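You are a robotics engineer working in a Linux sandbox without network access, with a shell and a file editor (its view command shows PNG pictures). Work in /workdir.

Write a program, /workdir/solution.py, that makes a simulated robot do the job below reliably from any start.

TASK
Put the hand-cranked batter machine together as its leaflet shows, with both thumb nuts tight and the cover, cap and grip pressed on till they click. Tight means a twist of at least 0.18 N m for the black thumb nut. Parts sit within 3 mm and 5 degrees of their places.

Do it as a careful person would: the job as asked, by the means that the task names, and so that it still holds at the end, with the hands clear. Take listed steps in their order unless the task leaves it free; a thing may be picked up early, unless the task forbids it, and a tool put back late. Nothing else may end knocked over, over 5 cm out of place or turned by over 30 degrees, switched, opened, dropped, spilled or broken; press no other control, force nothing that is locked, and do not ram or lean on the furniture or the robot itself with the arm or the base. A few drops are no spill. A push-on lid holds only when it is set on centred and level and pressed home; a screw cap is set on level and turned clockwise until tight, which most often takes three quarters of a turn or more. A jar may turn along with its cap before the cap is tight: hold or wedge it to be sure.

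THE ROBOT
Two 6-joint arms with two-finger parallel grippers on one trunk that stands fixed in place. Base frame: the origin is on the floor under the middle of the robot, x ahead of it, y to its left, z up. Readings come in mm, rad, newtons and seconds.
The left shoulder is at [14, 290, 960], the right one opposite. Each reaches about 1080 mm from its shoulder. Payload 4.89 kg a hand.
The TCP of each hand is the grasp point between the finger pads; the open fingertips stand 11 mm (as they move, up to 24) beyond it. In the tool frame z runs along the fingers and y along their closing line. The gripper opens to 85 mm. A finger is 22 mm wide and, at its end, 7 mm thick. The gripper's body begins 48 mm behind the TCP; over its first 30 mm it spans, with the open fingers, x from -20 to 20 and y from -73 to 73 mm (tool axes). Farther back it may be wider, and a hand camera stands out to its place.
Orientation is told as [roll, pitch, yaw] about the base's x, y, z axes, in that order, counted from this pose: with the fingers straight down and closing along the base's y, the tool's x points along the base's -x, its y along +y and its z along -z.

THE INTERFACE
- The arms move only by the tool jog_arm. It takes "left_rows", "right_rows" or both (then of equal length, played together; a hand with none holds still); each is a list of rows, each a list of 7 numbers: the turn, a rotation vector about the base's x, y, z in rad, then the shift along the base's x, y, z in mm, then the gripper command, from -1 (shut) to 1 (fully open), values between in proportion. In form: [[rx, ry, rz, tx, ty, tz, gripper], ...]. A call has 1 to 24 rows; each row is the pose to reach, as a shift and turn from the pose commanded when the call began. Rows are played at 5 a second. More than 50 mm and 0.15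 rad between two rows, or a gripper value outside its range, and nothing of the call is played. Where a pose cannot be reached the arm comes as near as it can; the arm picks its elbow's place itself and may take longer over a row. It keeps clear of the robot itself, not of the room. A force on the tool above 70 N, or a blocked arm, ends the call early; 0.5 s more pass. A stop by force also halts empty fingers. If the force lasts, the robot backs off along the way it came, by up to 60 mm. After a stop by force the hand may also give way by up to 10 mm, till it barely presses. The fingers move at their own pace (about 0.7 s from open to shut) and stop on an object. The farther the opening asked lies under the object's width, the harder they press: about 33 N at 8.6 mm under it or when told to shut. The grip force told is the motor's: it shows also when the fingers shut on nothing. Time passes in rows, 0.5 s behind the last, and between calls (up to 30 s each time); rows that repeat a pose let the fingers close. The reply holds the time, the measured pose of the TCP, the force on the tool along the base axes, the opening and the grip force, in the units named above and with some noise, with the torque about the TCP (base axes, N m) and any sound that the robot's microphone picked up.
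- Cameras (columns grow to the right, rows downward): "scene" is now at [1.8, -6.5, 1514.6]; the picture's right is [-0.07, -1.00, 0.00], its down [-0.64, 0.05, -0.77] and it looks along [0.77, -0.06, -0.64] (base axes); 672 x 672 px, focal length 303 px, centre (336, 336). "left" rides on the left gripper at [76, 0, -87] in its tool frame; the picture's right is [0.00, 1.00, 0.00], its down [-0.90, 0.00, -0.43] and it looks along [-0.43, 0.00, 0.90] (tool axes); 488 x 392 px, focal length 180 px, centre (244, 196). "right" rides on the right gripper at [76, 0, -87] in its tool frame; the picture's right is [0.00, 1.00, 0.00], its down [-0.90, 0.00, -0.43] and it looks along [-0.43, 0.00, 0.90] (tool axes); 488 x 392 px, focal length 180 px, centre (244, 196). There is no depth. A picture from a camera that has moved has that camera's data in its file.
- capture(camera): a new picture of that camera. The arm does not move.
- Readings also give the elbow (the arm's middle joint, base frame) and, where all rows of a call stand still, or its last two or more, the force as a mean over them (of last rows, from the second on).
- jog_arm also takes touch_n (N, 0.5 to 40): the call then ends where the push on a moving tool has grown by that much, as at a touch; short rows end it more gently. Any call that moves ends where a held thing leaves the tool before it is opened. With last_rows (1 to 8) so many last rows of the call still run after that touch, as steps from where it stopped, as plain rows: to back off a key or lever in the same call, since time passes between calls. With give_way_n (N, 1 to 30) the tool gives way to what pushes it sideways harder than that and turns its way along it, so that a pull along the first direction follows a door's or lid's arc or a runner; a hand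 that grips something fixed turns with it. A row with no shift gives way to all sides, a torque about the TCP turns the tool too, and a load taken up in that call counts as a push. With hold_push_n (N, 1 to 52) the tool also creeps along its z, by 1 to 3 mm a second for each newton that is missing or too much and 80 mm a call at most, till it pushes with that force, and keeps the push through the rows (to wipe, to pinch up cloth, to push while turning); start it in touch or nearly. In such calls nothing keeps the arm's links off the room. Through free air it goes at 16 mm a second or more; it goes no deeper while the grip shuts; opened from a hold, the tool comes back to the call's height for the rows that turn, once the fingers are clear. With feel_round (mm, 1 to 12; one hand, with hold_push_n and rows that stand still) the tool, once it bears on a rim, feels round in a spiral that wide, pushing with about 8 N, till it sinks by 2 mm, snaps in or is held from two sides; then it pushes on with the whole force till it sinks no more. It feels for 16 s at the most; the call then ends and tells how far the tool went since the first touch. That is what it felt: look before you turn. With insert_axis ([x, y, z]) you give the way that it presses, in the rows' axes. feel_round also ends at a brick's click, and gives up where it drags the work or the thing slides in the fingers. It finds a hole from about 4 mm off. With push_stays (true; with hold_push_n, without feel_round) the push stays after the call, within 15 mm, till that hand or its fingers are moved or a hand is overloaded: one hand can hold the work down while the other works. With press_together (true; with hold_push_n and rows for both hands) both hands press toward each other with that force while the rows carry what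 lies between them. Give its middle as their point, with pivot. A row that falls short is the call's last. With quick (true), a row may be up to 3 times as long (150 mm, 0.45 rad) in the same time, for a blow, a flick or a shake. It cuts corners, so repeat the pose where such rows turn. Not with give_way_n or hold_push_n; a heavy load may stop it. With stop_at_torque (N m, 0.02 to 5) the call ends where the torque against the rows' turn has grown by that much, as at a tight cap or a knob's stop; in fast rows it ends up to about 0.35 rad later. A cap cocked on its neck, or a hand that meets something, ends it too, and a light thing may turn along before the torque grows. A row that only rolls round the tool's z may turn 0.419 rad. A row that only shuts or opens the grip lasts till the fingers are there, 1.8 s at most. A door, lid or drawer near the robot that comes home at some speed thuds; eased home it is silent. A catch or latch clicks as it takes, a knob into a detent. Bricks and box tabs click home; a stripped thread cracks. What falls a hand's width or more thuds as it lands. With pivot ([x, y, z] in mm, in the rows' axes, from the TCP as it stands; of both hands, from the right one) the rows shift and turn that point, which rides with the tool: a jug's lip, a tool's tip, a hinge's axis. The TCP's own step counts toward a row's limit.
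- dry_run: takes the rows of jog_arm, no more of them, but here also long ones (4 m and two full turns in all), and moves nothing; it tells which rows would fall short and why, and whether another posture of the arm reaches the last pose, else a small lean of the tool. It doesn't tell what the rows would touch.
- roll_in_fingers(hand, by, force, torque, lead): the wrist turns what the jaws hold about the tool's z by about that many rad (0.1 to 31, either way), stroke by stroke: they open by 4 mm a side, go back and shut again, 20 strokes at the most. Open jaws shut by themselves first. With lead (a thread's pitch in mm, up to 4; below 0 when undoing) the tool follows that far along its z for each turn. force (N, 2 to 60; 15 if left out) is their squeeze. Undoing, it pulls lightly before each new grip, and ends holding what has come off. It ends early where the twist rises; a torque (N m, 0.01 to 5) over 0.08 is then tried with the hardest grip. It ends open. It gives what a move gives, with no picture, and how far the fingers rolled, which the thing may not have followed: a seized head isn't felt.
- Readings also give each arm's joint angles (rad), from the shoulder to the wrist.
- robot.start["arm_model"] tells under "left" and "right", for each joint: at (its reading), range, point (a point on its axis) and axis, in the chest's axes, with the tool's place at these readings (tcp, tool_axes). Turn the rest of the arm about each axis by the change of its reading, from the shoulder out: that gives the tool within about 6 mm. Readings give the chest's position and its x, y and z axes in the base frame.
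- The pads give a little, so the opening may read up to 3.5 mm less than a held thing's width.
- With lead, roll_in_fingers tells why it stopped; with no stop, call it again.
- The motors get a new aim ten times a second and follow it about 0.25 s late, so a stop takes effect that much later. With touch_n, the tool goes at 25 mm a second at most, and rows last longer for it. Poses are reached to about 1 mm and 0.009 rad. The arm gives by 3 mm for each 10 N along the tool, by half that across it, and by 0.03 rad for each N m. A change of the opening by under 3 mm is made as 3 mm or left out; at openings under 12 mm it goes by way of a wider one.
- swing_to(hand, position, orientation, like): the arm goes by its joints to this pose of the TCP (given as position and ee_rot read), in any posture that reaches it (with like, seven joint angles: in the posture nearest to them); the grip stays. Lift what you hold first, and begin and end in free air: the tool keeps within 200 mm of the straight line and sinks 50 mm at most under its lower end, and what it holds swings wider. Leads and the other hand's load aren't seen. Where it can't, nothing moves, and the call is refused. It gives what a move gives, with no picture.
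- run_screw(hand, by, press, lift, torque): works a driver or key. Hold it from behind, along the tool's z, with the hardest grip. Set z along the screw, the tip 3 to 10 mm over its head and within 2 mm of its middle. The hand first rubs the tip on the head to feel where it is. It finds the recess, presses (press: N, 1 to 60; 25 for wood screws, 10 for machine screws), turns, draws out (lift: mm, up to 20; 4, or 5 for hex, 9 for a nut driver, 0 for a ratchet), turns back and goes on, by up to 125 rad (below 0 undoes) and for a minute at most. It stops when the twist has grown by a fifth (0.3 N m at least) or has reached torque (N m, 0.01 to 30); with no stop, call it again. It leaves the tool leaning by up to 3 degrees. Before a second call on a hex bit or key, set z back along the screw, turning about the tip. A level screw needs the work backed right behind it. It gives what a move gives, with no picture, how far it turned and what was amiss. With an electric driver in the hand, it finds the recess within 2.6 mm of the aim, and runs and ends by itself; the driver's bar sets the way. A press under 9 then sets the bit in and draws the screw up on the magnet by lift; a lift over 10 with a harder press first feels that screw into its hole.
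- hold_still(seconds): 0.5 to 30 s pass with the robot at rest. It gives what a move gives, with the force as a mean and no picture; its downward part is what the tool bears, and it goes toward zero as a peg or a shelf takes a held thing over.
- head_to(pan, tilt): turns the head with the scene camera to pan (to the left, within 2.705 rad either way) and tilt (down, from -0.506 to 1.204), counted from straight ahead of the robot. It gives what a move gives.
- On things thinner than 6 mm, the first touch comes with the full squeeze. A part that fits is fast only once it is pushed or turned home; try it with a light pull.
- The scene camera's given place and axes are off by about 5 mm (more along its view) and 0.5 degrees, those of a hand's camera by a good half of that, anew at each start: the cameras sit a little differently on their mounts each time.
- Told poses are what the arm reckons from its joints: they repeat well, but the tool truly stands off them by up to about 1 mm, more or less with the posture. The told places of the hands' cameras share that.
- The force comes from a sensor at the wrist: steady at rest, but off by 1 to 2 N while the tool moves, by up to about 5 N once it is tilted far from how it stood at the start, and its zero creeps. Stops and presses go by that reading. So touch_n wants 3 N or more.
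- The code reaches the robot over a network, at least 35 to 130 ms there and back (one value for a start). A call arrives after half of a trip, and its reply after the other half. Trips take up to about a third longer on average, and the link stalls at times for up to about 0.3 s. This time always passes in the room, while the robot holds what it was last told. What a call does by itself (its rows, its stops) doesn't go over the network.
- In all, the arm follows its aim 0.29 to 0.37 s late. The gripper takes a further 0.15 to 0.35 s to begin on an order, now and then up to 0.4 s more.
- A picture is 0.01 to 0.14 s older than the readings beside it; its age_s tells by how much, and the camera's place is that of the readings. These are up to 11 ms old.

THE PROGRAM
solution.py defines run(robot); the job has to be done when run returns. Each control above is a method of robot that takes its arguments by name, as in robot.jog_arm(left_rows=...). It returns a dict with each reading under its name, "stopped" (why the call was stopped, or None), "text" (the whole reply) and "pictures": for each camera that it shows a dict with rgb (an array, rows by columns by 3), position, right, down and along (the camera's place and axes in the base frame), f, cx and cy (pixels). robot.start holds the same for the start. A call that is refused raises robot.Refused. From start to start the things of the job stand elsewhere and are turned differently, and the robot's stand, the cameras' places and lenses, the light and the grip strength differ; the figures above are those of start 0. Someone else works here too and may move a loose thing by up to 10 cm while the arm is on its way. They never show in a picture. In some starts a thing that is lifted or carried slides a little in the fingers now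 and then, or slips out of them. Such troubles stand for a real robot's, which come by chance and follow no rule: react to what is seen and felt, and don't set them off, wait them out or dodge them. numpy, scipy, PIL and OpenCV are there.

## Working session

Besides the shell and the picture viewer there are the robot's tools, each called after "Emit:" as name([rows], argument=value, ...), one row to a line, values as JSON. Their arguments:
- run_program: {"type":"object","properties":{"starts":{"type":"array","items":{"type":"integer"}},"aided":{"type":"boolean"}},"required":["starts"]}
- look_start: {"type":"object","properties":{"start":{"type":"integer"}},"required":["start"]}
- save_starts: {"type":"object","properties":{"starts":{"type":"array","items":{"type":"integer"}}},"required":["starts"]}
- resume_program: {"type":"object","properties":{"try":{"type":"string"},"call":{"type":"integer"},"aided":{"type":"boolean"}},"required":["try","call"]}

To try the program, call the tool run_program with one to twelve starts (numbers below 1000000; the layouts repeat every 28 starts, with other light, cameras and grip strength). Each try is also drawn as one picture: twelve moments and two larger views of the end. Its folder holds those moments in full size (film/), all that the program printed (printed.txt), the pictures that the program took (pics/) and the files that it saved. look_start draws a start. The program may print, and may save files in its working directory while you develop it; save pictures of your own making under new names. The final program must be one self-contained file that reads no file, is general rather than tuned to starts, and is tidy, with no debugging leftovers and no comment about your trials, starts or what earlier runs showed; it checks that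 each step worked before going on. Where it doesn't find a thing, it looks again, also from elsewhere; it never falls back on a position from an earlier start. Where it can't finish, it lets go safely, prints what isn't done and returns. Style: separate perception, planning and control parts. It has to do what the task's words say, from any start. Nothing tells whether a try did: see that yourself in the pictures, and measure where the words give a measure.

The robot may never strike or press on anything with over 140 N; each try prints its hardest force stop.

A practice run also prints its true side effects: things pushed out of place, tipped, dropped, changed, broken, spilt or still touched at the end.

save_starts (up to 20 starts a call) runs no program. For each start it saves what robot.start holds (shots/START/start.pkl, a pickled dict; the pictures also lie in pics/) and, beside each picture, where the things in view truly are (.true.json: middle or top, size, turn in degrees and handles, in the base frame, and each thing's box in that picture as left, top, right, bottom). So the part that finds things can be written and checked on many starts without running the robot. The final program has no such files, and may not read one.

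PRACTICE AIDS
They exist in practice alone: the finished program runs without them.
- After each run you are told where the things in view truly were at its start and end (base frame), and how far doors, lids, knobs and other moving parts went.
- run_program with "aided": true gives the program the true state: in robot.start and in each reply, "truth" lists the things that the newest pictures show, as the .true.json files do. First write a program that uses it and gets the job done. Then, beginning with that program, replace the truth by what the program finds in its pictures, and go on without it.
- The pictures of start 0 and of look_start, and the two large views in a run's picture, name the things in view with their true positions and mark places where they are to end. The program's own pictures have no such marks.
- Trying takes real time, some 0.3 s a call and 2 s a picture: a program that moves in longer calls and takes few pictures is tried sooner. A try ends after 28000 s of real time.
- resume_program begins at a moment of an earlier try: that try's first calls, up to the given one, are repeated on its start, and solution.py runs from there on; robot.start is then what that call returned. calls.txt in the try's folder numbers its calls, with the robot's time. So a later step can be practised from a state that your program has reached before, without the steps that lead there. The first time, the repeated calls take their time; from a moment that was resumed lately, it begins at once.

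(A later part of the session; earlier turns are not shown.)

```bash
cd /workdir && cat src/d_planning.py
```

```text
# ======================================================================================
# Planning: the steps, the grasps, and the ways over the things on the table
# ======================================================================================

class Step(NamedTuple):
    """A step of the leaflet: a kind of part goes to an offset from the part of an earlier step."""
    name: str
    kind: str
    base: str
    offset: np.ndarray


STEPS = [
    Step("bowl", "bowl", "stand", pose(z=BASE_TOP)),
    Step("bridge", "bridge", "stand", pose(z=SHOULDER)),
    Step("left thumb nut", "nut", "bridge", pose(-POST_X, 0, PLATE)),
    Step("right thumb nut", "nut", "bridge", pose(POST_X, 0, PLATE)),
    Step("left beater", "beater", "bridge", pose(-SLOT_X, 0, PLATE)),
    Step("right beater", "beater", "bridge", pose(SLOT_X, 0, PLATE)),
    Step("left small gear", "small gear", "left beater", pose(z=COLLAR, yaw=np.pi)),
    Step("right small gear", "small gear", "right beater", pose(z=COLLAR)),
    Step("large gear", "large gear", "bridge", pose(z=PLATE)),
    Step("cover", "cover", "bridge", pose(z=PLATE)),
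    Step("crank", "crank", "large gear", pose(z=HUB_TOP)),
    Step("cap", "cap", "large gear", pose(z=HUB_TOP + CRANK_TOP)),
    Step("grip", "grip", "crank", pose(CRANK_LENGTH, 0, CRANK_TOP)),
]


class Seat(NamedTuple):
    """How a kind of part goes in."""
    entry: float            # the height over its place at which it meets its seat
    rest: float = 0.0       # the height at which it rests until it is screwed or pressed home
    stand_off: float = 0.0  # the share of the camera's way to the seat that the hand goes for a look


SEATS = {"bowl": Seat(8, stand_off=1.0), "bridge": Seat(22, stand_off=0.4), "nut": Seat(12, rest=7.5),
         "beater": Seat(BLADE), "small gear": Seat(20), "large gear": Seat(15, stand_off=0.3),
         "cover": Seat(25, rest=1.3, stand_off=0.6), "crank": Seat(20), "cap": Seat(11, rest=1.5),
         "grip": Seat(21, rest=1.5)}


class Pinch(NamedTuple):
    """A place to take a part by."""
    width: float            # between the fingers
    tips: tuple             # where the fingers end, in the part's frame
    yaws: tuple = (0,)      # of the hand on the part, in degrees; each also turned by half a turn
    leans: tuple = (0,)     # in degrees; each either way
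    flare: float = 0.0      # of the wall between the fingers, in degrees

    def holds(self):
        """The tool's poses in the part's frame."""
        x, y, z = self.tips
        leans = np.unique(np.outer(np.radians(self.leans), (1, -1)))
        return [motion((x, y, z + 11 * abs(np.sin(lean))), (self.flare * DEG, 0, 0))
                @ tool_pose(0, 0, 0, yaw * DEG + flip, lean) @ pose(z=-fingertip(self.width))
                for yaw in self.yaws for flip in (0, np.pi) for lean in leans]


# The surest pinch comes first.
PINCHES = {
    "bowl": [Pinch(4, (0, -77, 69), flare=4.5)],
    "bridge": [Pinch(74, (0, 0, -5), leans=(0, 10))],
    "nut": [Pinch(27.5, (0, 0, 4)), Pinch(27.5, (0, 0, 7.5)), Pinch(27.5, (0, 0, 3), leans=(10, 20))],
    "beater": [Pinch(10, (0, 0, 5.5), (0, 90), (0, 10, 20, 30))],
    "small gear": [Pinch(31, (0, 0, 2), tuple(range(10, 180, 20)), (0, 10, 20))],
    "large gear": [Pinch(10, (0, 0, 30), (0, 90), (0, 10))],
    "cover": [Pinch(68.5, (0, 0, 8), (0, 12, -12), (0, 15)), Pinch(68.5, (0, 0, 14), (0, 24, -24), (0, 15, 25)),
              Pinch(42, (SLOT_X, 0, 10), (0, 25, -25), (0, 15)), Pinch(42, (-SLOT_X, 0, 10), (0, 25, -25), (0, 15))],
    "crank": [Pinch(15, (25, 0, 1.5), leans=(0, 10, 20)), Pinch(24, (0, 0, 1.5), (0, 15, -15), (0, 10, 20)),
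              Pinch(8, (CRANK_LENGTH, 0, 11), (0, 30, 60, 90, 120, 150), (0, 15))],
    "cap": [Pinch(19, (0, 0, 2.5), leans=(0, 10, 20, 28))],
    "grip": [Pinch(25, (0, 0, 14), leans=(0, 15, 25))],
}
SIDES = {"left": 1, "right": -1}
WIDE_OPEN, LONGEST_STRETCH, WIDEST_ROLL = 85.0, 805.0, 2.9


def rest_pose(side):
    return tool_pose(520, 400 * SIDES[side], 1030)


def survey_poses(round_number):
    """Places from which to look over the table; each round looks from somewhere else."""
    shift, sideways, yaw = [(0, 0, 0), (-70, -60, 0.5), (-20, 70, -0.5)][round_number]
    return [(side, tool_pose(x + shift, y + sideways, 1030, yaw)) for side, x, y in
            (("right", 780, -150), ("right", 880, -350), ("left", 800, 20), ("left", 780, 200))]


class Posture:
    """The arm behind a tool pose: its heading, stretch and last joint's roll, and its wrist's links."""

    def __init__(self, side, tool):
        shoulder = np.array([60, 420 * SIDES[side], 960])
        wrist = carry(tool, (0, 0, -242))
        x, y, _ = wrist - shoulder
        self.heading = np.arctan2(y, x) + SIDES[side] * np.arcsin(min(1, 134 / np.hypot(x, y)))
        across = pose(yaw=self.heading)[:3, 1]
        link = unit(np.cross(tool[:3, 2], across))
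        corner = wrist - 100 * link
        forearm = corner + 134 * SIDES[side] * across
        self.stretch = np.linalg.norm(forearm - shoulder)
        self.roll = abs(np.arctan2(link @ tool[:3, 1], -link @ tool[:3, 0]))
        self.reachable = 300 < self.stretch < LONGEST_STRETCH and self.roll < WIDEST_ROLL
        self.links = np.linspace([wrist, corner, forearm], [corner, forearm, 0.7 * forearm + 0.3 * shoulder],
                                 4).reshape(-1, 3)


@functools.lru_cache
def hand_spheres(width):
    """Points on the gripper and its camera, and spheres that fill its body: rows of x, y, z and radius."""
    points = [(x, *point) for half, corners in hand_links(width) for x in (-half, 0, half)
              for point in along_outline(cv2.convexHull(np.float32(corners))[:, 0], 8)]
    for low, high in (((66, -14, -118), (101, 14, -83)), ((-55, -16, -120), (-32, 16, -82))):
        points += itertools.product(*np.linspace(low, high, 4).T)
    return np.array([(*point, 0) for point in points] + [(0, 0, z, 40) for z in range(-220, -99, 20)])


@functools.lru_cache
def surface(kind):
    points = np.array([(*point, z) for z, _, _, outlines in SHAPES[kind] for point in along_outline(outlines[0], 8)])
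    return points[np.unique(points // 8, axis=0, return_index=True)[1]]


class Hand(NamedTuple):
    """A hand as the planner sees it: its opening, and the surface of its load in the tool frame."""
    side: str
    width: float
    load: np.ndarray = np.zeros((0, 3))


class Terrain:
    """The things on the table as solid down to it, with the distance to them from all places above it."""

    CELL, HEIGHT = np.array([4.0, 4.0, 2.0]), 300.0
    ORIGIN = np.r_[WORK_AREA[0], TABLE]

    def __init__(self, parts):
        ground = np.full(((WORK_AREA[1] - WORK_AREA[0] + [120, 0]) / self.CELL[:2]).astype(int), -1, np.float32)
        lines = [(carry(part.pose, np.c_[line, np.full(len(line), z)]) - self.ORIGIN) / self.CELL
                 for part in parts for z, _, _, outlines in SHAPES[part.kind] for line in outlines]
        for line in sorted(lines, key=lambda line: line[:, 2].max()):
            cv2.fillPoly(ground, [np.round(line[:, 1::-1]).astype(np.int32)], float(line[:, 2].max()) + 0.5)
        free = np.arange(self.HEIGHT / self.CELL[2]) > ground[..., None]
        self.space = ndimage.distance_transform_edt(free, sampling=self.CELL)

    def spheres(self, hand, tool):
        own, links = hand_spheres(round(hand.width)), Posture(hand.side, tool).links
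        return (np.r_[carry(tool, np.r_[own[:, :3], hand.load]), links],
                np.r_[own[:, 3], np.zeros(len(hand.load)), np.full(len(links), 55)])

    def gaps(self, points):
        index = np.clip(np.round((points - self.ORIGIN) / self.CELL), 0, np.array(self.space.shape) - 1).astype(int)
        return self.space[tuple(index.T)] + np.maximum(points[:, 2] - TABLE - self.HEIGHT, 0)

    def room(self, hand, tool):
        """The least distance from the hand, its wrist and its load to any thing."""
        points, radii = self.spheres(hand, tool)
        return float((self.gaps(points) - radii).min())

    def lifted(self, hand, tool, margin=25.0):
        """The pose raised until it has a margin to all things and to the table."""
        points, radii = self.spheres(hand, tool)
        lift = max(0.0, TABLE + margin - points[:, 2].min())
        while (self.gaps(points + lift * UP) - radii).min() < margin:
            lift += 4
        return raised(tool, lift)

    def route(self, hand, start, end):
        """Poses that lead from above the start to above the end, bowed towards the robot if need be; or None."""
        yaws, leans = [], []
        for tool in (start, end):
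            heading = Posture(hand.side, tool).heading
            yaws.append(heading + wrap(yaw_of(tool @ FINGERS_DOWN) - heading))
            leans.append(inverse(pose(*tool[:3, 3], yaws[-1])) @ tool)
        for margin, bow in itertools.product((25, 14), (0, 60, 130, 220)):
            shares = np.linspace(0, 1, 2 + int(max((distance(start, end) + 3 * bow) / 15, np.ptp(yaws) / 0.12)))
            line = [pose(-bow * np.sin(np.pi * share)) @ motion(between(start, end, share)[:3, 3])
                    @ pose(yaw=np.interp(share, (0, 1), yaws)) @ between(*leans, share) for share in shares]
            heights = np.array([self.lifted(hand, tool, margin)[2, 3] for tool in line])
            heights = np.minimum(np.maximum.accumulate(heights), np.maximum.accumulate(heights[::-1])[::-1])
            route = [at_height(tool, height) for tool, height in zip(line, ndimage.maximum_filter1d(heights, 3))]
            if all(Posture(hand.side, tool).reachable for tool in route[1:]):
                return route
        return None


class Grasp(NamedTuple):
    """The hand as it comes down, the tool's pose in the part's frame, and the part's width there."""
    hand: Hand
    hold: np.ndarray
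    width: float


def awkwardness(terrain, hand, tool, lift):
    """The cost of a pose from which the hand must be able to rise; infinite where it can't be there."""
    low, high = Posture(hand.side, tool), Posture(hand.side, raised(tool, lift))
    if not (low.reachable and high.reachable) or low.roll > WIDEST_ROLL - 0.1:
        return np.inf
    room = terrain.room(hand, tool)
    if room < 3:
        return np.inf
    return 0.01 * max(0, 25 - room) ** 2 + max(0, 9 - room) + 0.5 * low.roll + max(0, high.stretch - 740) / 25


def plan_setting(terrain, hand, kind, hold, goal):
    """The cost and the part's pose of the best way to set it in, with room to let go."""
    hand = Hand(hand.side, min(WIDE_OPEN, hand.width + 14))
    return min(((awkwardness(terrain, hand, raised(frame @ hold, 20), SEATS[kind].entry + 30), frame)
                for frame in like_poses(kind, goal)), key=lambda way: way[0])


def plan_look(terrain, hand, kind, hold, goal):
    """The tool's pose for a look at the seat, past the part in the hand."""
    over = terrain.lifted(hand, goal @ hold)
    for share in np.linspace(SEATS[kind].stand_off, 0, 6):
        tool = terrain.lifted(hand, pose(*share * (goal - over @ NOMINAL_MOUNT)[:2, 3]) @ over)
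        if Posture(hand.side, raised(tool, 20)).stretch < LONGEST_STRETCH - 15:
            return tool
    return over


def plan_grasp(others, tools, part, goal):
    """The best grasp that takes a part to its goal, or None; tools tells where each hand is now."""
    terrain = Terrain(others)
    surroundings = Terrain([other for other in others if other is not part.base]) if part.base else terrain
    lift = BLADE + 30 if part.kind == "beater" else 60
    ways = []
    for (rank, pinch), side in itertools.product(enumerate(PINCHES[part.kind]), tools):
        for hold in pinch.holds():
            base_cost, setting = plan_setting(terrain, Hand(side, pinch.width), part.kind, hold, goal)
            base_cost += 2 * rank + 8 * tilt_of(hold @ FINGERS_DOWN)
            for turn, slack in itertools.product(like_poses(part.kind, pose()), (24, 14)):
                hand, tool = Hand(side, min(WIDE_OPEN, pinch.width + slack)), part.pose @ turn @ hold
                cost = (base_cost + awkwardness(surroundings, hand, tool, lift) - slack / 10
                        + distance(tools[side], tool) / 400 + 0.6 * angle_between(tools[side], tool))
                if cost < np.inf:
                    ways.append((cost, Grasp(hand, turn @ hold, pinch.width), setting @ hold))
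    for cost, grasp, end in sorted(ways, key=lambda way: way[0])[:40]:
        loaded = Hand(grasp.hand.side, grasp.width, carry(inverse(grasp.hold), surface(part.kind)))
        if terrain.route(loaded, part.pose @ grasp.hold, end):
            note("plan", part.kind, grasp.hand[:2], fmt(part.pose @ grasp.hold @ FINGERS_DOWN), "room %.0f cost %.1f set yaw %.0f" % (surroundings.room(grasp.hand, part.pose @ grasp.hold), cost, yaw_of(end @ FINGERS_DOWN) / DEG))
            return grasp
    return None
```

```bash
cd /workdir && cat src/e_control.py src/f_job.py
```

```text
# ======================================================================================
# Control: one arm's moves
# ======================================================================================

class Mishap(Exception):
    """Something went wrong that another try may put right."""


class Arm:
    """One arm with its gripper and camera, and the part that it holds."""

    ROWS, TURN_STEP, ROLL_STEP = 24, 0.14, 0.41

    def __init__(self, robot, side):
        self.robot, self.side = robot, side
        self.mounts = []
        self.opening = WIDE_OPEN
        self.part, self.hold, self.held_width = None, None, 0.0
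        self.clicked = False
        self.read(robot.start)
        self.aim, self.readings = self.pose, 1

    def read(self, reply):
        self.pose = motion(reply[f"{self.side}_position"],
                           Rotation.from_euler("xyz", reply[f"{self.side}_ee_rot"]).as_rotvec()) @ FINGERS_DOWN
        self.width = reply[f"{self.side}_width"]
        self.roll_range = reply.get(f"{self.side} joints allow a turn about the tool's z of", (0.0, 0.0))
        self.clicked |= any(sound in str(reply.get("heard")) for sound in ("snap", "click"))
        if self.part and self.width < max(1.0, self.held_width - 6):
            self.part = None

    def hand(self, opening=None):
        if self.part:
            return Hand(self.side, self.width, carry(inverse(self.hold), surface(self.part.kind)))
        return Hand(self.side, self.opening if opening is None else opening)

    def play(self, poses, **options):
        """Plays poses as rows; tells whether they all ran.

        Rows count from the commanded pose, which is kept track of as the aim: each reading lies a little
        off it, so it is averaged over them, and taken anew when a call ends elsewhere.
        """
        grip = float(np.clip(2 * self.opening / WIDE_OPEN - 1, -1, 1))
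        for first in range(0, len(poses), self.ROWS):
            batch = poses[first:first + self.ROWS]
            rows = [np.r_[turn_between(self.aim, each), (each - self.aim)[:3, 3], grip].tolist() for each in batch]
            if not self.jog(rows, batch[-1], **options):
                return False
        return True

    def jog(self, rows, end, **options):
        reply = self.robot.jog_arm(**{f"{self.side}_rows": rows}, **options)
        self.read(reply)
        elsewhere = reply["stopped"] or "hold_push_n" in options or distance(end, self.pose) > 2.5
        self.readings = 1 if elsewhere else min(self.readings + 1, 8)
        self.aim = between(end, self.pose, 1 / self.readings)
        return not reply["stopped"]

    def move(self, *waypoints, step=40.0, settle=1, **options):
        """Goes through the waypoints at an even pace of this step a row."""
        points = [self.aim, *waypoints]
        times = np.cumsum([0] + [max(distance(a, b) / step, angle_between(a, b) / self.TURN_STEP, 1e-6)
                                 for a, b in zip(points, points[1:])])
        stations = np.interp(np.linspace(0, times[-1], int(np.ceil(times[-1])) + 1)[1:-1], times, range(len(points)))
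        poses = [between(points[int(station)], points[int(station) + 1], station % 1) for station in stations]
        return self.play(poses + [points[-1]] * (1 + settle), **options)

    def rise(self, height):
        return self.move(raised(self.aim, height), step=15.0)

    def touch(self, end, force=5.0, step=2.0):
        """Goes towards a pose until it touches something; tells whether it did."""
        return not self.move(end, step=step, settle=0, touch_n=force)

    def open_to(self, opening):
        self.opening = min(opening, WIDE_OPEN)
        self.play([self.aim])

    def grab(self, part, hold, width):
        """Shuts the fingers; tells whether they hold something of this width."""
        self.open_to(0.0)
        if abs(self.width - width) < 2.5:
            self.part, self.hold, self.held_width = part, hold, self.width
        return self.part is not None

    def let_go(self):
        self.part = None
        self.open_to(self.width + 14)

    def push(self, force, **options):
        self.play([self.aim] * 4, hold_push_n=force, **options)

    def roll(self, angle, sink=0.0, **options):
        """Rolls the upright hand clockwise, as seen from above, while it sinks."""
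        shares = np.linspace(0, 1, int(abs(angle) / self.ROLL_STEP) + 2)[1:]
        rows = [[0.0, 0.0, -angle * share, 0.0, 0.0, -sink * share, 2 * self.opening / WIDE_OPEN - 1]
                for share in shares]
        end = motion(self.aim[:3, 3] - sink * UP, -angle * UP) @ motion(-self.aim[:3, 3]) @ self.aim
        return self.jog(np.array(rows).tolist(), end, **options)

    def twist(self, angle, lead, torque):
        """Turns what is between the fingers, stroke by stroke; tells whether the torque was reached."""
        reply = self.robot.roll_in_fingers(hand=self.side, by=angle, lead=lead, torque=torque)
        self.read(reply)
        self.aim, self.readings, self.opening = self.pose, 1, self.width
        return "torque asked for" in str(reply["stopped"])

    def look(self, calibrate=False):
        """A new view; with the fingers wide open it can also show how the camera sits on the hand."""
        picture = self.robot.capture(camera=self.side)["pictures"][self.side]
        if calibrate:
            self.mounts.append(find_mount(picture))
        return View(picture, max(self.mounts, key=lambda found: found[1])[0], self.width)


# ======================================================================================
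# The job
# ======================================================================================

ATTEMPTS = 5
HOVER = 45.0
PITCH, FREE_RUN, TIGHT = 1.25, 34.0, 0.3
PRESSED = {"cover": 36.0, "cap": 0.0, "grip": 0.0}      # with the fingers this far apart


class Assembly:
    """Takes the leaflet's steps in turn, and checks each one."""

    def __init__(self, robot):
        self.arms = {side: Arm(robot, side) for side in SIDES}
        self.bench = Bench()
        self.done = {"stand": self.bench.machine[0]}
        self.unsure = True

    def travel(self, arm, end, opening=None):
        """Goes over the things to a pose, with the other arm out of the way."""
        for other in self.arms.values():
            if other is not arm:
                self.park(other)
        self.cross(arm, end, opening)

    def park(self, arm):
        if distance(arm.aim, rest_pose(arm.side)) > 10:
            self.cross(arm, rest_pose(arm.side))

    def cross(self, arm, end, opening=None):
        route = Terrain(self.bench.others(arm.part)).route(arm.hand(opening), arm.aim, end)
        if route is None:
            raise Mishap("there is no way there")
        if opening not in (None, arm.opening):
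            arm.move(route[0], settle=0)
            arm.open_to(opening)
        if not arm.move(*route, end, step=30.0 if arm.part else 40.0) or distance(arm.pose, end) > 10:
            raise Mishap("the hand didn't get there")

    def survey(self, needed):
        """Looks over the table, from other places too, until the needed parts are found."""
        for round_number in range(3):
            views = []
            for side, tool in survey_poses(round_number):
                self.travel(self.arms[side], tool, WIDE_OPEN)
                views.append(self.arms[side].look(calibrate=True))
            missing = [part.kind for part in self.bench.survey(views) if part in needed]
            if not missing:
                self.unsure = False
                return
        raise Mishap("nowhere to be seen: " + ", ".join(missing))

    def goal(self, step):
        return self.done[step.base].pose @ step.offset

    def hover_over(self, part, goal):
        """Brings a hand over the part until a close look bears the grasp out; gives the arm and the grasp."""
        for _ in range(4):
            tools = {side: arm.aim for side, arm in self.arms.items()}
            grasp = plan_grasp(self.bench.others(part), tools, part, goal)
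            if grasp is None:
                raise Mishap("no hand can get at it")
            arm, tool = self.arms[grasp.hand.side], part.pose @ grasp.hold
            self.travel(arm, raised(tool, HOVER), grasp.hand.width)
            view = arm.look()
            if part.base and not self.bench.sight(view, part.base):
                raise Mishap(f"the {part.base.kind} isn't where it was")
            if not self.bench.sight(view, part, yaws=tooth_turns(part.kind)):
                raise Mishap("it isn't where it was")
            if part.kind in GEAR_DISCS:
                part.pose = align_square(view, part)
            if distance(tool, part.pose @ grasp.hold) < 3.5 and angle_between(tool, part.pose @ grasp.hold) < 0.1:
                break
        return arm, grasp

    def take(self, part, goal):
        """Picks the part up; gives the arm that holds it."""
        arm, grasp = self.hover_over(part, goal)
        tool = part.pose @ grasp.hold
        arm.move(raised(tool, HOVER - 10), settle=0)
        if arm.touch(tool, force=8.0, step=5.0) and distance(arm.pose, tool) > 2:
            arm.rise(HOVER)
            raise Mishap("the fingers met something on their way down")
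        if not arm.grab(part, grasp.hold, grasp.width):
            arm.open_to(grasp.hand.width)
            arm.rise(HOVER)
            raise Mishap("the fingers didn't close on it as they should")
        view = arm.look()
        expected = part.at(at_height(view.tool @ inverse(grasp.hold), part.pose[2, 3]))
        arm.hold = inverse(locate_gripped(view, expected, self.bench.others(part))) @ view.tool
        arm.rise(BLADE + 15 if part.kind == "beater" else 15)
        return arm

    def setting(self, arm, step):
        """The pose in which the held part is to end."""
        if not arm.part:
            raise Mishap("it slipped out of the fingers")
        terrain = Terrain(self.bench.others(arm.part))
        cost, frame = plan_setting(terrain, arm.hand(), step.kind, arm.hold, self.goal(step))
        if cost == np.inf:
            raise Mishap("the hand can't set it in as it is held")
        return frame

    def line_up(self, arm, step):
        """Looks at the held part and its seat together, and brings it over the seat; gives its goal."""
        part, base, seat = arm.part, self.done[step.base], SEATS[step.kind]
        goal = self.setting(arm, step)
        turn = inverse(self.goal(step)) @ goal
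        self.travel(arm, plan_look(Terrain(self.bench.others(part)), arm.hand(), step.kind, arm.hold, goal))
        view = arm.look()
        held = part.at(view.tool @ inverse(arm.hold))
        held.pose = locate_carried(view, held, self.bench.others(part), arm.width)
        arm.hold = inverse(held.pose) @ view.tool
        view.mask_part(held)
        if not self.bench.sight(view, self.bench.landmark()):
            raise Mishap("the machine isn't where it was")
        if base.kind in ("beater", "crank"):
            self.bench.sight(view, base, reach=3.0, spread=(1, 1, 0, 0, 0.03, 0.02) if base.kind == "crank" else None)
        goal = self.goal(step) @ turn
        note("goal", fmt(goal), "tool", fmt(goal @ arm.hold @ FINGERS_DOWN))
        above = raised(goal, seat.entry + 5) @ arm.hold
        arm.move(at_height(above, arm.aim[2, 3]), step=20.0, settle=0)
        arm.move(above, step=20.0)
        return goal

    def set_in(self, arm, step):
        """Lowers the held part into its seat, feeling for it where it doesn't go in at once."""
        for _ in range(3):
            goal = self.line_up(arm, step)
            end = raised(goal, SEATS[step.kind].rest) @ arm.hold
            above = arm.aim
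            arm.touch(raised(end, -2))
            note("gap", (arm.pose - end)[:3, 3].round(1))
            if arm.part and arm.pose[2, 3] > end[2, 3] + 2.5:
                arm.push(8.0, feel_round=4.0, insert_axis=[0, 0, -1])
                note("gap after feel", (arm.pose - end)[:3, 3].round(1))
            if not arm.part or arm.pose[2, 3] < end[2, 3] + 2.5:
                return goal
            arm.rise(above[2, 3] - arm.pose[2, 3])
        raise Mishap("it doesn't go in")

    def screw_down(self, arm):
        """Starts the held nut on its thread, runs it down in long strokes and tightens it."""
        nut = arm.aim @ inverse(arm.hold)
        start = motion(nut[:3, 3])
        turned_by = float(np.clip(max(arm.roll_range) - 0.4, 0.3, 2.2))
        arm.move(*(start @ pose(z=-PITCH * angle / (2 * np.pi), yaw=-angle) @ inverse(start) @ arm.aim
                   for angle in np.linspace(0, turned_by, 20)))
        width = arm.width
        arm.let_go()
        arm.move(start @ tool_pose(0, 0, 3 + fingertip(width), yaw_of(arm.aim @ FINGERS_DOWN)))
        running = True
        while running and turned_by < FREE_RUN - 0.5:
            arm.roll(min(arm.roll_range) + 0.15)
            arm.open_to(width - 3.5)
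            angle = min(max(arm.roll_range) - 0.15, FREE_RUN - turned_by)
            running = arm.roll(angle, PITCH * angle / (2 * np.pi), stop_at_torque=0.1)
            turned_by += angle
            arm.open_to(width + 12)
        if not any(arm.twist(25.0, PITCH, TIGHT) for _ in range(2)):
            raise Mishap("it doesn't get tight")

    def press_home(self, arm, part):
        """Presses on the part with the fingertips, harder and harder, until it clicks."""
        opening = PRESSED[part.kind]
        x, y, z = carry(part.pose, (0, 0, CORNERS[part.kind][:, 2].max()))
        tool = tool_pose(x, y, z + fingertip(opening), yaw_of(arm.aim @ FINGERS_DOWN))
        arm.move(at_height(tool, max(arm.aim[2, 3], tool[2, 3] + 10)))
        arm.open_to(opening)
        arm.move(raised(tool, 10), step=15.0)
        arm.touch(raised(tool, -3), force=4.0)
        note("press from", round((arm.pose - tool)[2, 3], 1))
        for force in (15, 25, 35, 45, 52):
            if not arm.clicked:
                arm.push(force)
        arm.rise(30)
        arm.open_to(opening + 50)
        if not arm.clicked:
            raise Mishap("it doesn't click")

    def check_seated(self, arm, part, goal):
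        spread = (3, 3, 3, 0.05, 0.05, 0 if part.kind in ROUND else 0.1)
        frame, quality = locate(arm.look(), part.at(goal), self.bench.others(part), spread=upright(part.kind))
        note("seated", part.kind, fmt(frame), "q %.2f off %.1f %.1f" % (quality, distance(frame, goal), angle_between(frame, goal) / DEG))
        if quality > SEEN:
            part.pose = frame

    def put_on(self, step, part):
        arm = self.take(part, self.goal(step))
        arm.clicked = False
        goal = self.set_in(arm, step)
        part.pose, part.base = goal, self.done[step.base]
        if step.kind == "nut":
            self.screw_down(arm)
        else:
            arm.let_go()
        arm.rise(35)
        if step.kind in PRESSED and not arm.clicked:
            self.press_home(arm, part)
        self.check_seated(arm, part, goal)
        self.bench.machine.append(part)
        self.done[step.name] = part

    def put_back(self, arm):
        """Sets the held part down where it was taken."""
        tool = arm.part.pose @ arm.hold
        self.travel(arm, raised(tool, BLADE + 10 if arm.part.kind == "beater" else 20))
        arm.touch(raised(tool, -5))
        arm.let_go()
        arm.rise(HOVER)

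    def free_hands(self):
        for arm in self.arms.values():
            if arm.part:
                self.put_back(arm)

    def do(self, step):
        part = min(self.bench.loose(step.kind), key=lambda part: distance(part.pose, self.goal(step)))
        for _ in range(ATTEMPTS):
            note("step", step.kind, step.name, self)
            if self.unsure:
                self.survey([self.bench.landmark(), part.base or part])
            try:
                return self.put_on(step, part)
            except Mishap as mishap:
                print(f"{step.name}: {mishap}")
                self.unsure = True
                self.free_hands()
        raise Mishap(f"the {step.name} failed {ATTEMPTS} times")

    def build(self):
        self.survey(list(self.bench.parts))
        for step in STEPS:
            self.do(step)

    def withdraw(self):
        self.free_hands()
        for arm in self.arms.values():
            self.park(arm)


def run(robot):
    assembly = Assembly(robot)
    for stage in (assembly.build, assembly.withdraw):
        try:
            stage()
        except (Mishap, robot.Refused) as reason:
            print(f"Stopped: {reason}")
    left = [step.name for step in STEPS if step.name not in assembly.done]
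    print("Not done: " + ", ".join(left) if left else "The batter machine is together.")
```

```bash
cd /workdir && cat w/dev.py w/logwrap.py w/build.py w/ed.py w/last.sh w/st.sh w/t13.py; ls runs | tail -30
```

```text
import sys,glob,pickle,time,json,os
sys.path.insert(0,'/workdir/w')
from PIL import Image,ImageDraw
from vt import ld,tile
note=print
for _f in sorted(glob.glob('/workdir/src/[a-e]*.py')): exec(compile(open(_f).read(),_f,'exec'))
np.set_printoptions(precision=2,suppress=True,linewidth=170)
def overlay(view,part,others=(),size=480,label='',pad=8):
    e=Edges(view,part,others,most=3000);px=e.pixels(part.pose)
    if not len(px): px=np.array([[0,0],[487,391]])
    c=(px.min(0)+px.max(0))/2;h=(px.max(0)-px.min(0)).max()/2+pad;s=size/2/h
    M=np.array([[s,0,size/2-c[0]*s],[0,s,size/2-c[1]*s]])
    im=Image.fromarray(cv2.warpAffine((np.clip(view.rgb*.65,0,1)**.8*255).astype('u1'),M,(size,size),flags=cv2.INTER_CUBIC));d=ImageDraw.Draw(im)
    for p,k in zip(px,e.contrast.any(1)):
        x,y=M@[*p,1];d.point((round(x),round(y)),fill=(0,255,255) if k else (255,0,255))
    d.text((2,2),label,fill=(255,255,0));return im
def fmt(T): return '%.2f %.2f %.2f yaw %.2f tilt %.2f'%(*T[:3,3],yaw_of(T)/DEG,tilt_of(T)/DEG)
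def load(run):
    log,fits=pickle.load(open(sorted(glob.glob(f'/workdir/runs/{run}*'))[0]+'/log.pkl','rb'))
    for n,k,r in log:
        for p in r.get('pictures',{}).values(): p['rgb']=cv2.imdecode(p['rgb'],1)
    return log,fits
def shots(log):
    out=[];last=None
    for i,(n,k,r) in enumerate(log):
        if 'left_position' in r:last=r
        if n=='capture': c=k['camera'];out.append(dict(i=i,side=c,pic=r['pictures'][c],width=last.get(c+'_width'),truth=r.get('truth'),last=last))
    return out
KINDS={'batter machine stand':'stand','enamel batter bowl':'bowl','gear bridge':'bridge','paddle beater':'beater','small gear':'small gear','large gear':'large gear','crank arm':'crank','black thumb nut':'nut','gear cover':'cover','red hub cap':'cap','wooden crank grip':'grip','beater holder':'holder'}
def true_parts(things):
    out=[]
    for t in things:
        k=KINDS.get(t['name'])
        if not k:continue
        T=pose(*t['centre'][:2],t['foot_top_z'][0]+(92 if k=='beater' else 0),t['yaw']*DEG)@pose(-25.5 if k=='crank' else 0)
        if not any(p.kind==k and distance(p.pose,T)<3 for p in out):out.append(Part(k,T))
    return out
def surveys(pat='runs/01[34]_*'):
    for d in sorted(glob.glob(pat)):
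        S=shots(load(d[5:])[0]);things=sum((s['truth'] for s in S),[])
        M={s['side']:find_mount(s['pic'])[0] for s in S[:2]}
        yield d[9:],[View(s['pic'],M[s['side']],85) for s in S],true_parts(things),things
def moment(run,n,_c={}):
    """view, parts, arm state at capture n"""
    if run not in _c:_c[run]=load(run)
    log,fits=_c[run];S=dict(f for f in fits if not isinstance(f[0],tuple))[n];name,kw,r=log[n];side=kw['camera'];a=S['arms'][side]
    v=View(r['pictures'][side],max(a['mounts'],key=lambda m:m[1])[0],a['width'])
    return v,[Part(k,T) for k,T,b in S['parts']],a

# ---- development wrapper
import pickle as _pk, builtins as _b, traceback as _tb, time as _time, base64 as _b64
_NAMES={'stand':'machine stand','bowl':'batter bowl','bridge':'gear bridge','beater':'paddle beater','small gear':'small gear','large gear':'large gear','crank':'crank arm','nut':'black thumb nut','cover':'gear cover','cap':'hub cap','grip':'crank grip'}
def _l(v): return ','.join('%g'%round(x,3) for x in v)
class _Log:
    def __init__(s, robot):
        s._r = robot; s.start = robot.start; s.Refused = robot.Refused; s.log = [('start', {}, robot.start)]; s.last = robot.start; s.kind='stand'
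        s.f = open('calls_log.txt', 'w')
    def __getattr__(s, name):
        def call(**kw):
            try: r = getattr(s._r, name)(**kw)
            except s.Refused as e:
                print('REFUSED', name, e); raise
            s.log.append((name, kw, r)); n=len(s.log)-1+_BASE
            if 'left_position' in r:
                s.last = r
                h = kw.get('hand') or ('left' if 'left_rows' in kw else 'right')
                rows = kw.get(h + '_rows', [[0] * 7])
                ex = {k[:40]: (('touch' if 'changed by as much' in v else v[:130]) if isinstance(v, str) else v) for k, v in r.items() if v and not k.startswith(('stopped in', 'left_', 'right_', 'left joints', 'right joints', 'chest', 'head', 'text', 'truth', 'time_s', 'pictures'))}
                line = '#%d %.0fs %s n%d %s p %s r %s F %s T %s w%.1f %s' % (n, r['time_s'], h[0], len(rows), ' '.join('%s=%s'%(k[:6],v) for k, v in kw.items() if not k.endswith('t_rows') and k != 'hand'), _l(r[h + '_position']), _l(r[h + '_ee_rot']), _l(r[h + '_force']), _l(r[h + '_wrist_torque']), r[h + '_width'], ex or '')
            else:
                line = '#%d %s' % (n, name) + ''.join(' | TRUE %s z%g yaw %g tilt %g'%(_l(t['centre'][:2]),t['foot_top_z'][0],t['yaw'],t['tilt']) for t in r.get('truth',[]) if _NAMES[s.kind] in t['name'])
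                if _A: _FITS.append((len(s.log)-1,_state(_A)))
            s.f.write(line + '\n'); s.f.flush()
            return r
        return call
_run = run
_L = _A = None
_FITS = []
_BASE = 0
_RESUME = None
def _state(A):
    P=A.bench.parts;ix=lambda p:None if p is None else P.index(p)
    return dict(parts=[(p.kind,p.pose,ix(p.base)) for p in P],machine=[ix(p) for p in A.bench.machine],done={k:ix(p) for k,p in A.done.items()},arms={s:dict(mounts=list(a.mounts),opening=a.opening,hold=a.hold,part=ix(a.part),width=a.width) for s,a in A.arms.items()})
def _restore(A,S):
    P=[Part(k,T) for k,T,b in S['parts']]
    for p,(k,T,b) in zip(P,S['parts']): p.base=None if b is None else P[b]
    A.bench.parts=P;A.bench.leaflet=P[0];A.bench.machine=[P[i] for i in S['machine']];A.done={k:P[i] for k,i in S['done'].items()};A.unsure=False
    for s,a in A.arms.items(): a.mounts=S['arms'][s]['mounts'];a.opening=S['arms'][s]['opening']
def print(*a):
    _b.print(*a)
    if _L: _L.f.write('>> ' + ' '.join(map(str, a)) + '\n')
def note(*a):
    global _A
    if a[0]=='step':
        _L.kind=a[1];_A=a[3];a=('==== STEP',a[2]);_FITS.append((('step',a[1],len(_L.log)-1+_BASE),_state(_A)))
    _L.f.write('   ' + ' '.join(map(str, a)) + '\n')
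def fmt(T): return '%.1f %.1f %.1f yaw %.1f tilt %.1f' % (*T[:3, 3], yaw_of(T) / DEG, tilt_of(T) / DEG)
def _resumed(self):
    _restore(self,_pk.loads(_b64.b64decode(_RESUME)))
    for step in STEPS:
        if step.name not in self.done: self.do(step)
def run(robot):
    global _L
    _L = _Log(robot); t = _time.time()
    if _RESUME: Assembly.build=_resumed
    try: _run(_L)
    except Exception: note(_tb.format_exc()); print('CRASH', _tb.format_exc().splitlines()[-1])
    finally:
        print('real time %.0f cpu %.0f' % (_time.time() - t, _time.process_time()))
        for n, k, r in _L.log:
            for p in r.get('pictures', {}).values(): p['rgb'] = cv2.imencode('.png', np.asarray(p['rgb']))[1]
        _pk.dump((_L.log, _FITS), open('log.pkl', 'wb')); _L.f.close()
"""build.py dev [extra.py] | final | resume RUN STEPNAME [extra.py]"""
import sys,glob,re,pickle,base64
src=''.join(open(f).read() for f in sorted(glob.glob('/workdir/src/[a-f]*.py')))
mode=sys.argv[1];extra=''.join(open(f).read() for f in sys.argv[2:] if f.endswith('.py'))
if mode=='final': src=''.join(l for l in src.splitlines(True) if not l.lstrip().startswith('note('))
else:
    src+=open('/workdir/w/logwrap.py').read()
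    if mode=='resume':
        d=sorted(glob.glob(f'/workdir/runs/{sys.argv[2]}*'))[0];log,fits=pickle.load(open(d+'/log.pkl','rb'))
        key,S=[f for f in fits if isinstance(f[0],tuple) and f[0][1]==sys.argv[3]][0]
        n=max(int(l[1:].split()[0]) for l in open(d+'/calls_log.txt') if l[0]=='#' and 'capture' not in l and int(l[1:].split()[0])<=key[2])
        src+='_BASE=%d\n_RESUME=%r\n'%(n,base64.b64encode(pickle.dumps(S)));print('resume',d[9:],'call',n)
    src+=extra
open('/workdir/solution.py','w').write(src);compile(src,'s','exec')
def sub(f,*pairs):
    import glob
    f=glob.glob('/workdir/src/'+f+'_*')[0] if len(f)==1 else f
    s=open(f).read()
    for a,b in zip(pairs[::2],pairs[1::2]):
        if isinstance(a,tuple):
            i=s.index(a[0]);j=s.index(a[1],i) if a[1] else len(s);s=s[:i]+b+s[j:]
        else:
            assert a in s,(f,a)
            s=s.replace(a,b)
    open(f,'w').write(s)
#!/bin/bash
d=$(ls -d /workdir/runs/${1:-}*|tail -1); cut -c1-${2:-230} $d/calls_log.txt
#!/bin/bash
# st.sh run "step name" [occurrence]
awk -v s="==== STEP $2" -v k=${3:-1} '/==== STEP/{on=0} index($0,s){n++; if(n==k)on=1} on' /workdir/runs/$1/calls_log.txt | sed -E "s/ tilt 0(\.0)?( |$)/ /g; s/capture \| //; s/stopped in row [0-9]+ \((left|right) hand\): //; s/'stopped': //; s/ insert=\[0, 0, -1\]//" | cut -c1-${4:-200}
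exec(open('w/dev.py').read())
ims=[]
for n in (21,28):
    v,P,a=moment('016',n);p=P.pop(a['part']);p.pose=v.tool@inverse(a['hold']);pivot=a['hold']@pose(z=fingertip(a['width'])-6)
    ims.append(overlay(v,p,P))
    best=(0,None)
    for dx in(-6,0,6):
      for dy in (-6,0,6):
        F,s=refine([v],p.at(p.pose@pivot@motion(turn=(dx*DEG,dy*DEG,0))@inverse(pivot)),P,(4,2,4,.1,.1,.05),pivot,(8,5,3,2,1.5));print(n,dx,dy,fmt(F@pose(z=46)),'%.2f'%s,fmt(inverse(F)@v.tool@FINGERS_DOWN))
        best=max(best,(s,F),key=lambda x:x[0])
    ims.append(overlay(v,p.at(best[1]),P))
for n in (198,243):
    v,P,a=moment('016',n);p=min([p for p in P if p.kind=='nut'],key=lambda p:distance(p.pose,v.tool));P.remove(p);ims.append(overlay(v,p,P,pad=20))
tile(ims,3)
003_start0
004_start0
006_start0
007_start0
008_start0
009_start0
010_start0
011_start0
012_start0
013_start10
013_start12
014_start13
014_start16
014_start17
014_start2
014_start21
014_start22
015_start17
016_start17
017_start1
017_start10
017_start6
017_start7
```

```bash
cd /workdir && bash w/st.sh runs/017_start7 "left thumb nut" 1 220 | head -70
```

```text
awk: fatal: cannot open file `/workdir/runs/runs/017_start7/calls_log.txt' for reading: No such file or directory
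```

```bash
cd /workdir && bash w/st.sh 017_start7 "left thumb nut" 1 220 | head -50; echo; bash w/st.sh 017_start10 "right thumb nut" 1 220 | head -40
```

```text
   ==== STEP left thumb nut
   plan nut ('left', 51.5) 620.3 -6.4 768.7 yaw 75.0 room 29 cost 0.3 set yaw -17
#45 95s l n1  p 805.7,-48.4,930.7 r 0,0.177,1.534 F 0.7,-0.3,0 T 0.05,0.1,-0.02 w85.1 
#46 97s l n1  p 805.8,-48.4,930.7 r 0,0.177,1.534 F 0.8,-0.2,0.1 T 0.03,0.11,-0.02 w51.2 
#47 99s l n8  p 621,-6.7,813.3 r 0.003,-0.001,1.306 F 1.1,-0.5,0.2 T 0.05,0.17,0.01 w51.2 
#48 TRUE 690,-117 z740 yaw -93 | TRUE 622,-6 z740 yaw -91 
   sight nut 621.5 -6.5 740.0 yaw 0.0 q 0.95 moved 1.2
#49 100s l n1  p 621.4,-6.7,803.6 r 0.005,-0.001,1.306 F 0.9,-0.1,0 T 0.02,0.15,0.03 w51.2 
#50 102s l n7 touch_=8.0 p 621.5,-6.7,769 r 0.003,-0.001,1.306 F 1.3,0,-0.2 T -0.01,0.2,0.02 w51.2 
#51 104s l n1  p 621.6,-6.7,768.8 r 0.002,-0.002,1.307 F 0.9,-0.2,-0.1 T 0.02,0.15,0.02 w27.1 
#52 TRUE 690,-117 z740 yaw -93 | TRUE 622,-6 z740 yaw -91 
   gripped nut 621.2 -6.6 740.0 yaw -0.2 q 0.96 nominal 621.0 -7.2 740.0 yaw -0.2 
#53 106s l n2  p 621.6,-6.7,783.5 r 0.002,-0.002,1.307 F 0.5,-0.1,-0.8 T 0,0.08,0 w27.1 
#54 111s l n14  p 808.3,52.7,938.5 r -0.004,0.002,-0.298 F 0.1,-0.4,0.2 T 0.04,0.03,0.02 w27.1 
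#55 TRUE 690,-117 z740 yaw -93 | TRUE 809,52 z910 yaw 177 
   carried nut 808.4 52.1 909.9 yaw -92.1 tilt 0.3 -> 809.3 51.8 908.4 yaw -92.1 tilt 1.8 change 0.33 support 0.82 kept 0.79
   sight bridge 805.0 -50.7 864.0 yaw -92.2 q 0.80 moved 0.6
   goal 809.0 53.2 874.0 yaw -92.2 tool 808.4 53.5 902.7 yaw -17.2 
#56 112s l n1  p 808.3,53.6,938.6 r -0.005,0.002,-0.297 F 0,-0.4,0 T 0.04,0.02,0.01 w27.1 
#57 114s l n2  p 808.4,53.6,919.7 r -0.003,0.002,-0.297 F 0.7,-0.3,-0.3 T 0.04,0.12,0 w27.1 
#58 115s l n6 touch_=5.0 p 808.9,53.1,911.7 r -0.005,0.002,-0.297 F 0.7,-0.7,-0.3 T -0.02,-0.02,0.01 w27.1 {'touch'}
   gap [ 0.5 -0.4  1.5]
#59 120s l n17  p 809.8,53.3,913.5 r 0,0.005,-2.501 F 3.1,0,0.9 T 0,0.02,0.02 w27.1 
#60 121s l n1  p 809.5,53,912.8 r 0,0.005,-2.501 F 0.8,-0.2,-0.2 T 0.02,0.12,0.02 w41.2 {'heard': 'thud'}
#61 122s l n2  p 808.9,53.4,910.9 r 0,-0.007,-2.501 F 0.8,-0.3,0.7 T 0.04,0.13,0.03 w41.2 
#62 126s l n13  p 808.9,53.3,910.8 r 0.004,-0.002,2.583 F 0.8,0,-0.3 T -0.02,0.11,0.01 w41.2 
#63 127s l n1  p 808.9,53.4,910.8 r 0.004,-0.002,2.585 F 0.8,-0.2,-0.3 T 0.02,0.11,0.01 w23.1 
#64 131s l n15 stop_a=0.1 p 808.8,53.1,910.1 r 0,-0.005,3.084 F 1.4,-0.6,-0.2 T 0.07,0.2,0.01 w23.1 
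#65 132s l n1  p 808.7,53.1,910 r 0,-0.005,3.084 F 1.2,-0.5,-0.3 T 0.06,0.19,0.02 w39.3 
#66 136s l n15  p 808.6,53,909.9 r 0.003,-0.007,2.588 F 0.6,0.3,-0.4 T -0.04,0.1,0.02 w39.3 
#67 138s l n1  p 808.5,53,910 r 0,0,2.588 F 0.7,0,-0.3 T 0,0.12,0.01 w23.1 
#68 141s l n15 stop_a=0.1 p 808.8,52.8,908.6 r 0.002,-0.005,3.084 F 1,-1,0.2 T 0.13,0.16,0 w23.1 
#69 143s l n1  p 808.8,52.8,908.6 r 0.002,-0.005,3.084 F 1,-1,0.1 T 0.14,0.15,0.01 w39.3 
#70 147s l n15  p 808.9,53,908.7 r 0.002,-0.005,2.585 F 0.9,-0.6,-0.1 T 0.08,0.12,0 w39.3 
#71 148s l n1  p 808.7,53.1,908.6 r 0.002,-0.005,2.585 F 0.9,-0.5,-0.2 T 0.07,0.12,0 w23.1 
#72 152s l n15 stop_a=0.1 p 809,52.8,907.4 r -0.002,-0.007,3.088 F 0.1,-0.4,-0.1 T 0.06,0.03,0.01 w23.1 
#73 153s l n1  p 809,52.7,907.4 r -0.002,-0.007,3.088 F -0.1,-0.4,-0.2 T 0.05,0.01,0.01 w39.3 
#74 157s l n15  p 809,52.9,907.4 r 0.004,-0.007,2.587 F 0.9,-0.2,-0.4 T 0.03,0.13,0.01 w39.3 
#75 158s l n1  p 809,52.9,907.4 r 0.003,-0.005,2.587 F 0.9,-0.2,-0.7 T 0.02,0.14,0.01 w23.1 
#76 162s l n15 stop_a=0.1 p 809.1,52.5,906 r 0,-0.007,3.084 F 0.6,-0.5,0.1 T 0.06,0.09,0 w23.1 
#77 164s l n1  p 809.1,52.5,906 r 0,-0.007,3.082 F 0.8,-0.6,0.3 T 0.05,0.11,0 w39.3 
#78 168s l n15  p 809.1,52.8,906 r 0.002,-0.007,2.587 F 1.3,-0.3,0.1 T 0.04,0.19,0.02 w39.6 
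#79 169s l n1  p 809,52.8,906 r -0.002,0,2.587 F 1,0.2,-0.4 T -0.03,0.14,0.01 w23.8 
#80 173s l n15 stop_a=0.1 p 809.1,52.6,904.9 r 0,-0.007,3.082 F 1.3,0.2,-0.2 T -0.02,0.19,0.01 w23.8 
#81 175s l n1  p 809.1,52.6,904.9 r 0,-0.007,3.082 F 1.1,0.2,0 T -0.02,0.18,0.02 w39.6 
#82 178s l n15  p 809,53.1,905 r 0,-0.007,2.587 F 1.1,-0.4,0.1 T 0.05,0.16,0.02 w39.6 
#83 180s l n1  p 809,53,905.1 r 0,-0.007,2.587 F 1,-0.4,0.3 T 0.05,0.14,0.01 w23.8 
#84 182s l n8 stop_a=0.1 p 808.7,53.3,904.4 r 0,-0.005,-0.293 F 0,-0.1,-0.4 T 0,0,0 w23.8 
#85 184s l n1  p 808.7,53.3,904.4 r 0,-0.005,-0.291 F -0.1,0,-0.4 T -0.01,0,0 w39.6 
#86 245s l n1 by=25.0 lead=1.25 torque=0.3 p 810.3,52.5,904.2 r -0.004,-0.004,-1.169 F 0.8,0.1,-0.4 T -0.03,0.11,0 w13.9 {'fingers rolled': 7.121, 'strokes': 8}

   ==== STEP right thumb nut
   plan nut ('right', 51.5) 613.2 8.1 768.7 yaw -0.0 room 34 cost -0.8 set yaw 10
#90 212s l n13  p 519.5,400.3,1030 r 0.002,0.002,0 F -0.3,-0.4,-0.3 T 0.07,-0.06,-0.02 w42.5 
#91 214s r n1  p 519.9,-399.8,1029.9 r -0.002,0,0 F -0.4,0.3,0 T -0.04,-0.07,0 w85.0 
#92 215s r n1  p 519.9,-399.8,1029.9 r -0.002,0,0 F -0.3,0.4,0.1 T -0.05,-0.06,0 w51.1 
#93 218s r n13  p 612.8,8.7,813.2 r -0.003,0,0 F 0.1,-0.5,-0.9 T 0.09,0,-0.01 w51.1 
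#94 TRUE 833,79 z874 yaw -121 | TRUE 613,7 z740 yaw -77 
   sight nut 612.9 7.3 740.0 yaw -0.0 q 0.93 moved 0.8
#95 219s r n1  p 613.1,7.1,804.1 r -0.002,0,0 F 0.1,-0.3,0.3 T 0.07,0.01,0 w51.1 
#96 221s r n8 touch_=8.0 p 613.2,7.1,768.2 r -0.002,0,0 F 0.8,0.1,0.2 T 0,0.11,-0.01 w51.1 
#97 224s r n1  p 613.3,7.1,768.3 r -0.002,0,0 F 0.5,0,0.3 T 0.01,0.08,-0.01 w27.3 
#98 TRUE 833,79 z874 yaw -121 | TRUE 613,7 z740 yaw -77 
   gripped nut 612.3 7.1 740.0 yaw 0.0 tilt 0.6 q 0.90 nominal 612.6 7.1 740.0 yaw 0.0 tilt 0.6
#99 225s r n2  p 613,7,783.3 r -0.002,0,0 F 0.5,-0.2,-1 T 0.05,0.05,-0.02 w27.3 
#100 229s r n12  p 814.6,-127.1,942.1 r 0,0.002,0.171 F 0.4,-0.1,-0.1 T 0.03,0.04,0.01 w27.3 
#101 TRUE 833,79 z874 yaw -121 | TRUE 814,-127 z914 yaw -67 
   carried nut 814.0 -127.4 913.7 yaw 9.8 -> 815.8 -127.1 911.4 yaw 9.8 tilt 1.0 change 0.43 support 0.93 kept 0.89
   sight bridge 823.6 -25.8 864.0 yaw -95.5 q 0.82 moved 2.1
   goal 813.7 -129.3 874.0 yaw 9.5 tool 814.1 -129.3 902.4 yaw 9.5 
#102 230s r n1  p 814.2,-129,942.1 r 0,0.002,0.171 F 0.8,0.5,-0.4 T -0.04,0.09,-0.01 w27.3 
#103 232s r n3  p 813.7,-129,919.4 r 0,0.002,0.171 F 0.2,0.5,-0.3 T -0.04,0.03,0.01 w27.3 
#104 234s r n6 touch_=5.0 p 813.7,-128.5,911.3 r 0,0,0.171 F -1,0.7,-0.6 T 0.1,0.01,0 w27.3 {'touch'}
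   gap [-0.4  0.8  1.4]
#105 238s r n17  p 813.5,-129.3,912.9 r -0.002,0.005,-2.04 F -0.8,2.9,1.8 T 0.11,0.01,0 w27.3 
#106 239s r n1  p 813.4,-129.9,912.6 r 0.002,-0.002,-2.032 F 0.5,0,-1 T 0,0.06,0 w41.3 
#107 240s r n2  p 813.5,-128.5,910.3 r 0.002,-0.002,-2.032 F 0.4,0,-0.1 T 0.01,0.05,0 w41.3 
#108 243s r n13  p 813.5,-128.6,910.5 r 0.002,-0.002,3.053 F 0.3,0,0.4 T 0.02,0.02,0 w41.3 
#109 244s r n1  p 813.5,-128.6,910.6 r 0.002,-0.002,3.051 F 0.2,0,0.5 T 0.03,0.02,0.01 w24.6 
#110 248s r n14 stop_a=0.1 p 813.7,-129.1,909.4 r -0.002,-0.004,-2.559 F 0.4,0.3,-0.5 T -0.02,0.06,0 w24.6 
#111 249s r n1  p 813.5,-129,909.8 r -0.002,-0.004,-2.557 F 0.1,0.5,-0.3 T -0.05,0.02,0.01 w39.4 
#112 253s r n14  p 813.6,-129,910.3 r -0.003,0,3.056 F 0.3,-0.5,0.6 T 0.09,0.03,-0.02 w39.4 
#113 254s r n1  p 813.7,-128.9,910.2 r -0.003,0,3.054 F 0,-0.6,0.2 T 0.1,-0.01,-0.02 w24.6 
#114 258s r n14 stop_a=0.1 p 813.9,-128.7,908.8 r -0.002,-0.004,-2.558 F 0.1,0,0.2 T 0.02,0,-0.01 w24.6 
#115 259s r n1  p 814,-128.7,908.8 r -0.002,-0.004,-2.557 F 0.2,0.1,0.1 T 0.02,0.01,-0.01 w39.4 
#116 262s r n14  p 813.9,-128.6,908.6 r 0,-0.002,3.054 F 0.8,0,-0.3 T 0.03,0.1,-0.01 w39.4 
#117 264s r n1  p 813.8,-128.6,908.6 r 0,-0.002,3.053 F 0.7,0,-0.2 T 0.03,0.09,0 w24.6 
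#118 267s r n14 stop_a=0.1 p 813.6,-128.6,908.1 r 0.002,-0.002,-2.559 F 0.1,0.3,-0.4 T -0.02,0.01,-0.01 w24.6 
#119 268s r n1  p 813.5,-128.6,908.2 r 0.002,-0.002,-2.559 F 0.2,0.2,-0.2 T -0.02,0.03,-0.02 w39.4 
#120 272s r n14  p 813.6,-128.9,907.9 r 0.002,-0.002,3.054 F 0.2,-0.1,-0.6 T 0.03,0.02,-0.01 w39.4 
#121 273s r n1  p 813.6,-128.8,907.9 r 0,-0.002,3.052 F 0.3,-0.2,-0.7 T 0.06,0.03,-0.01 w24.6 
```

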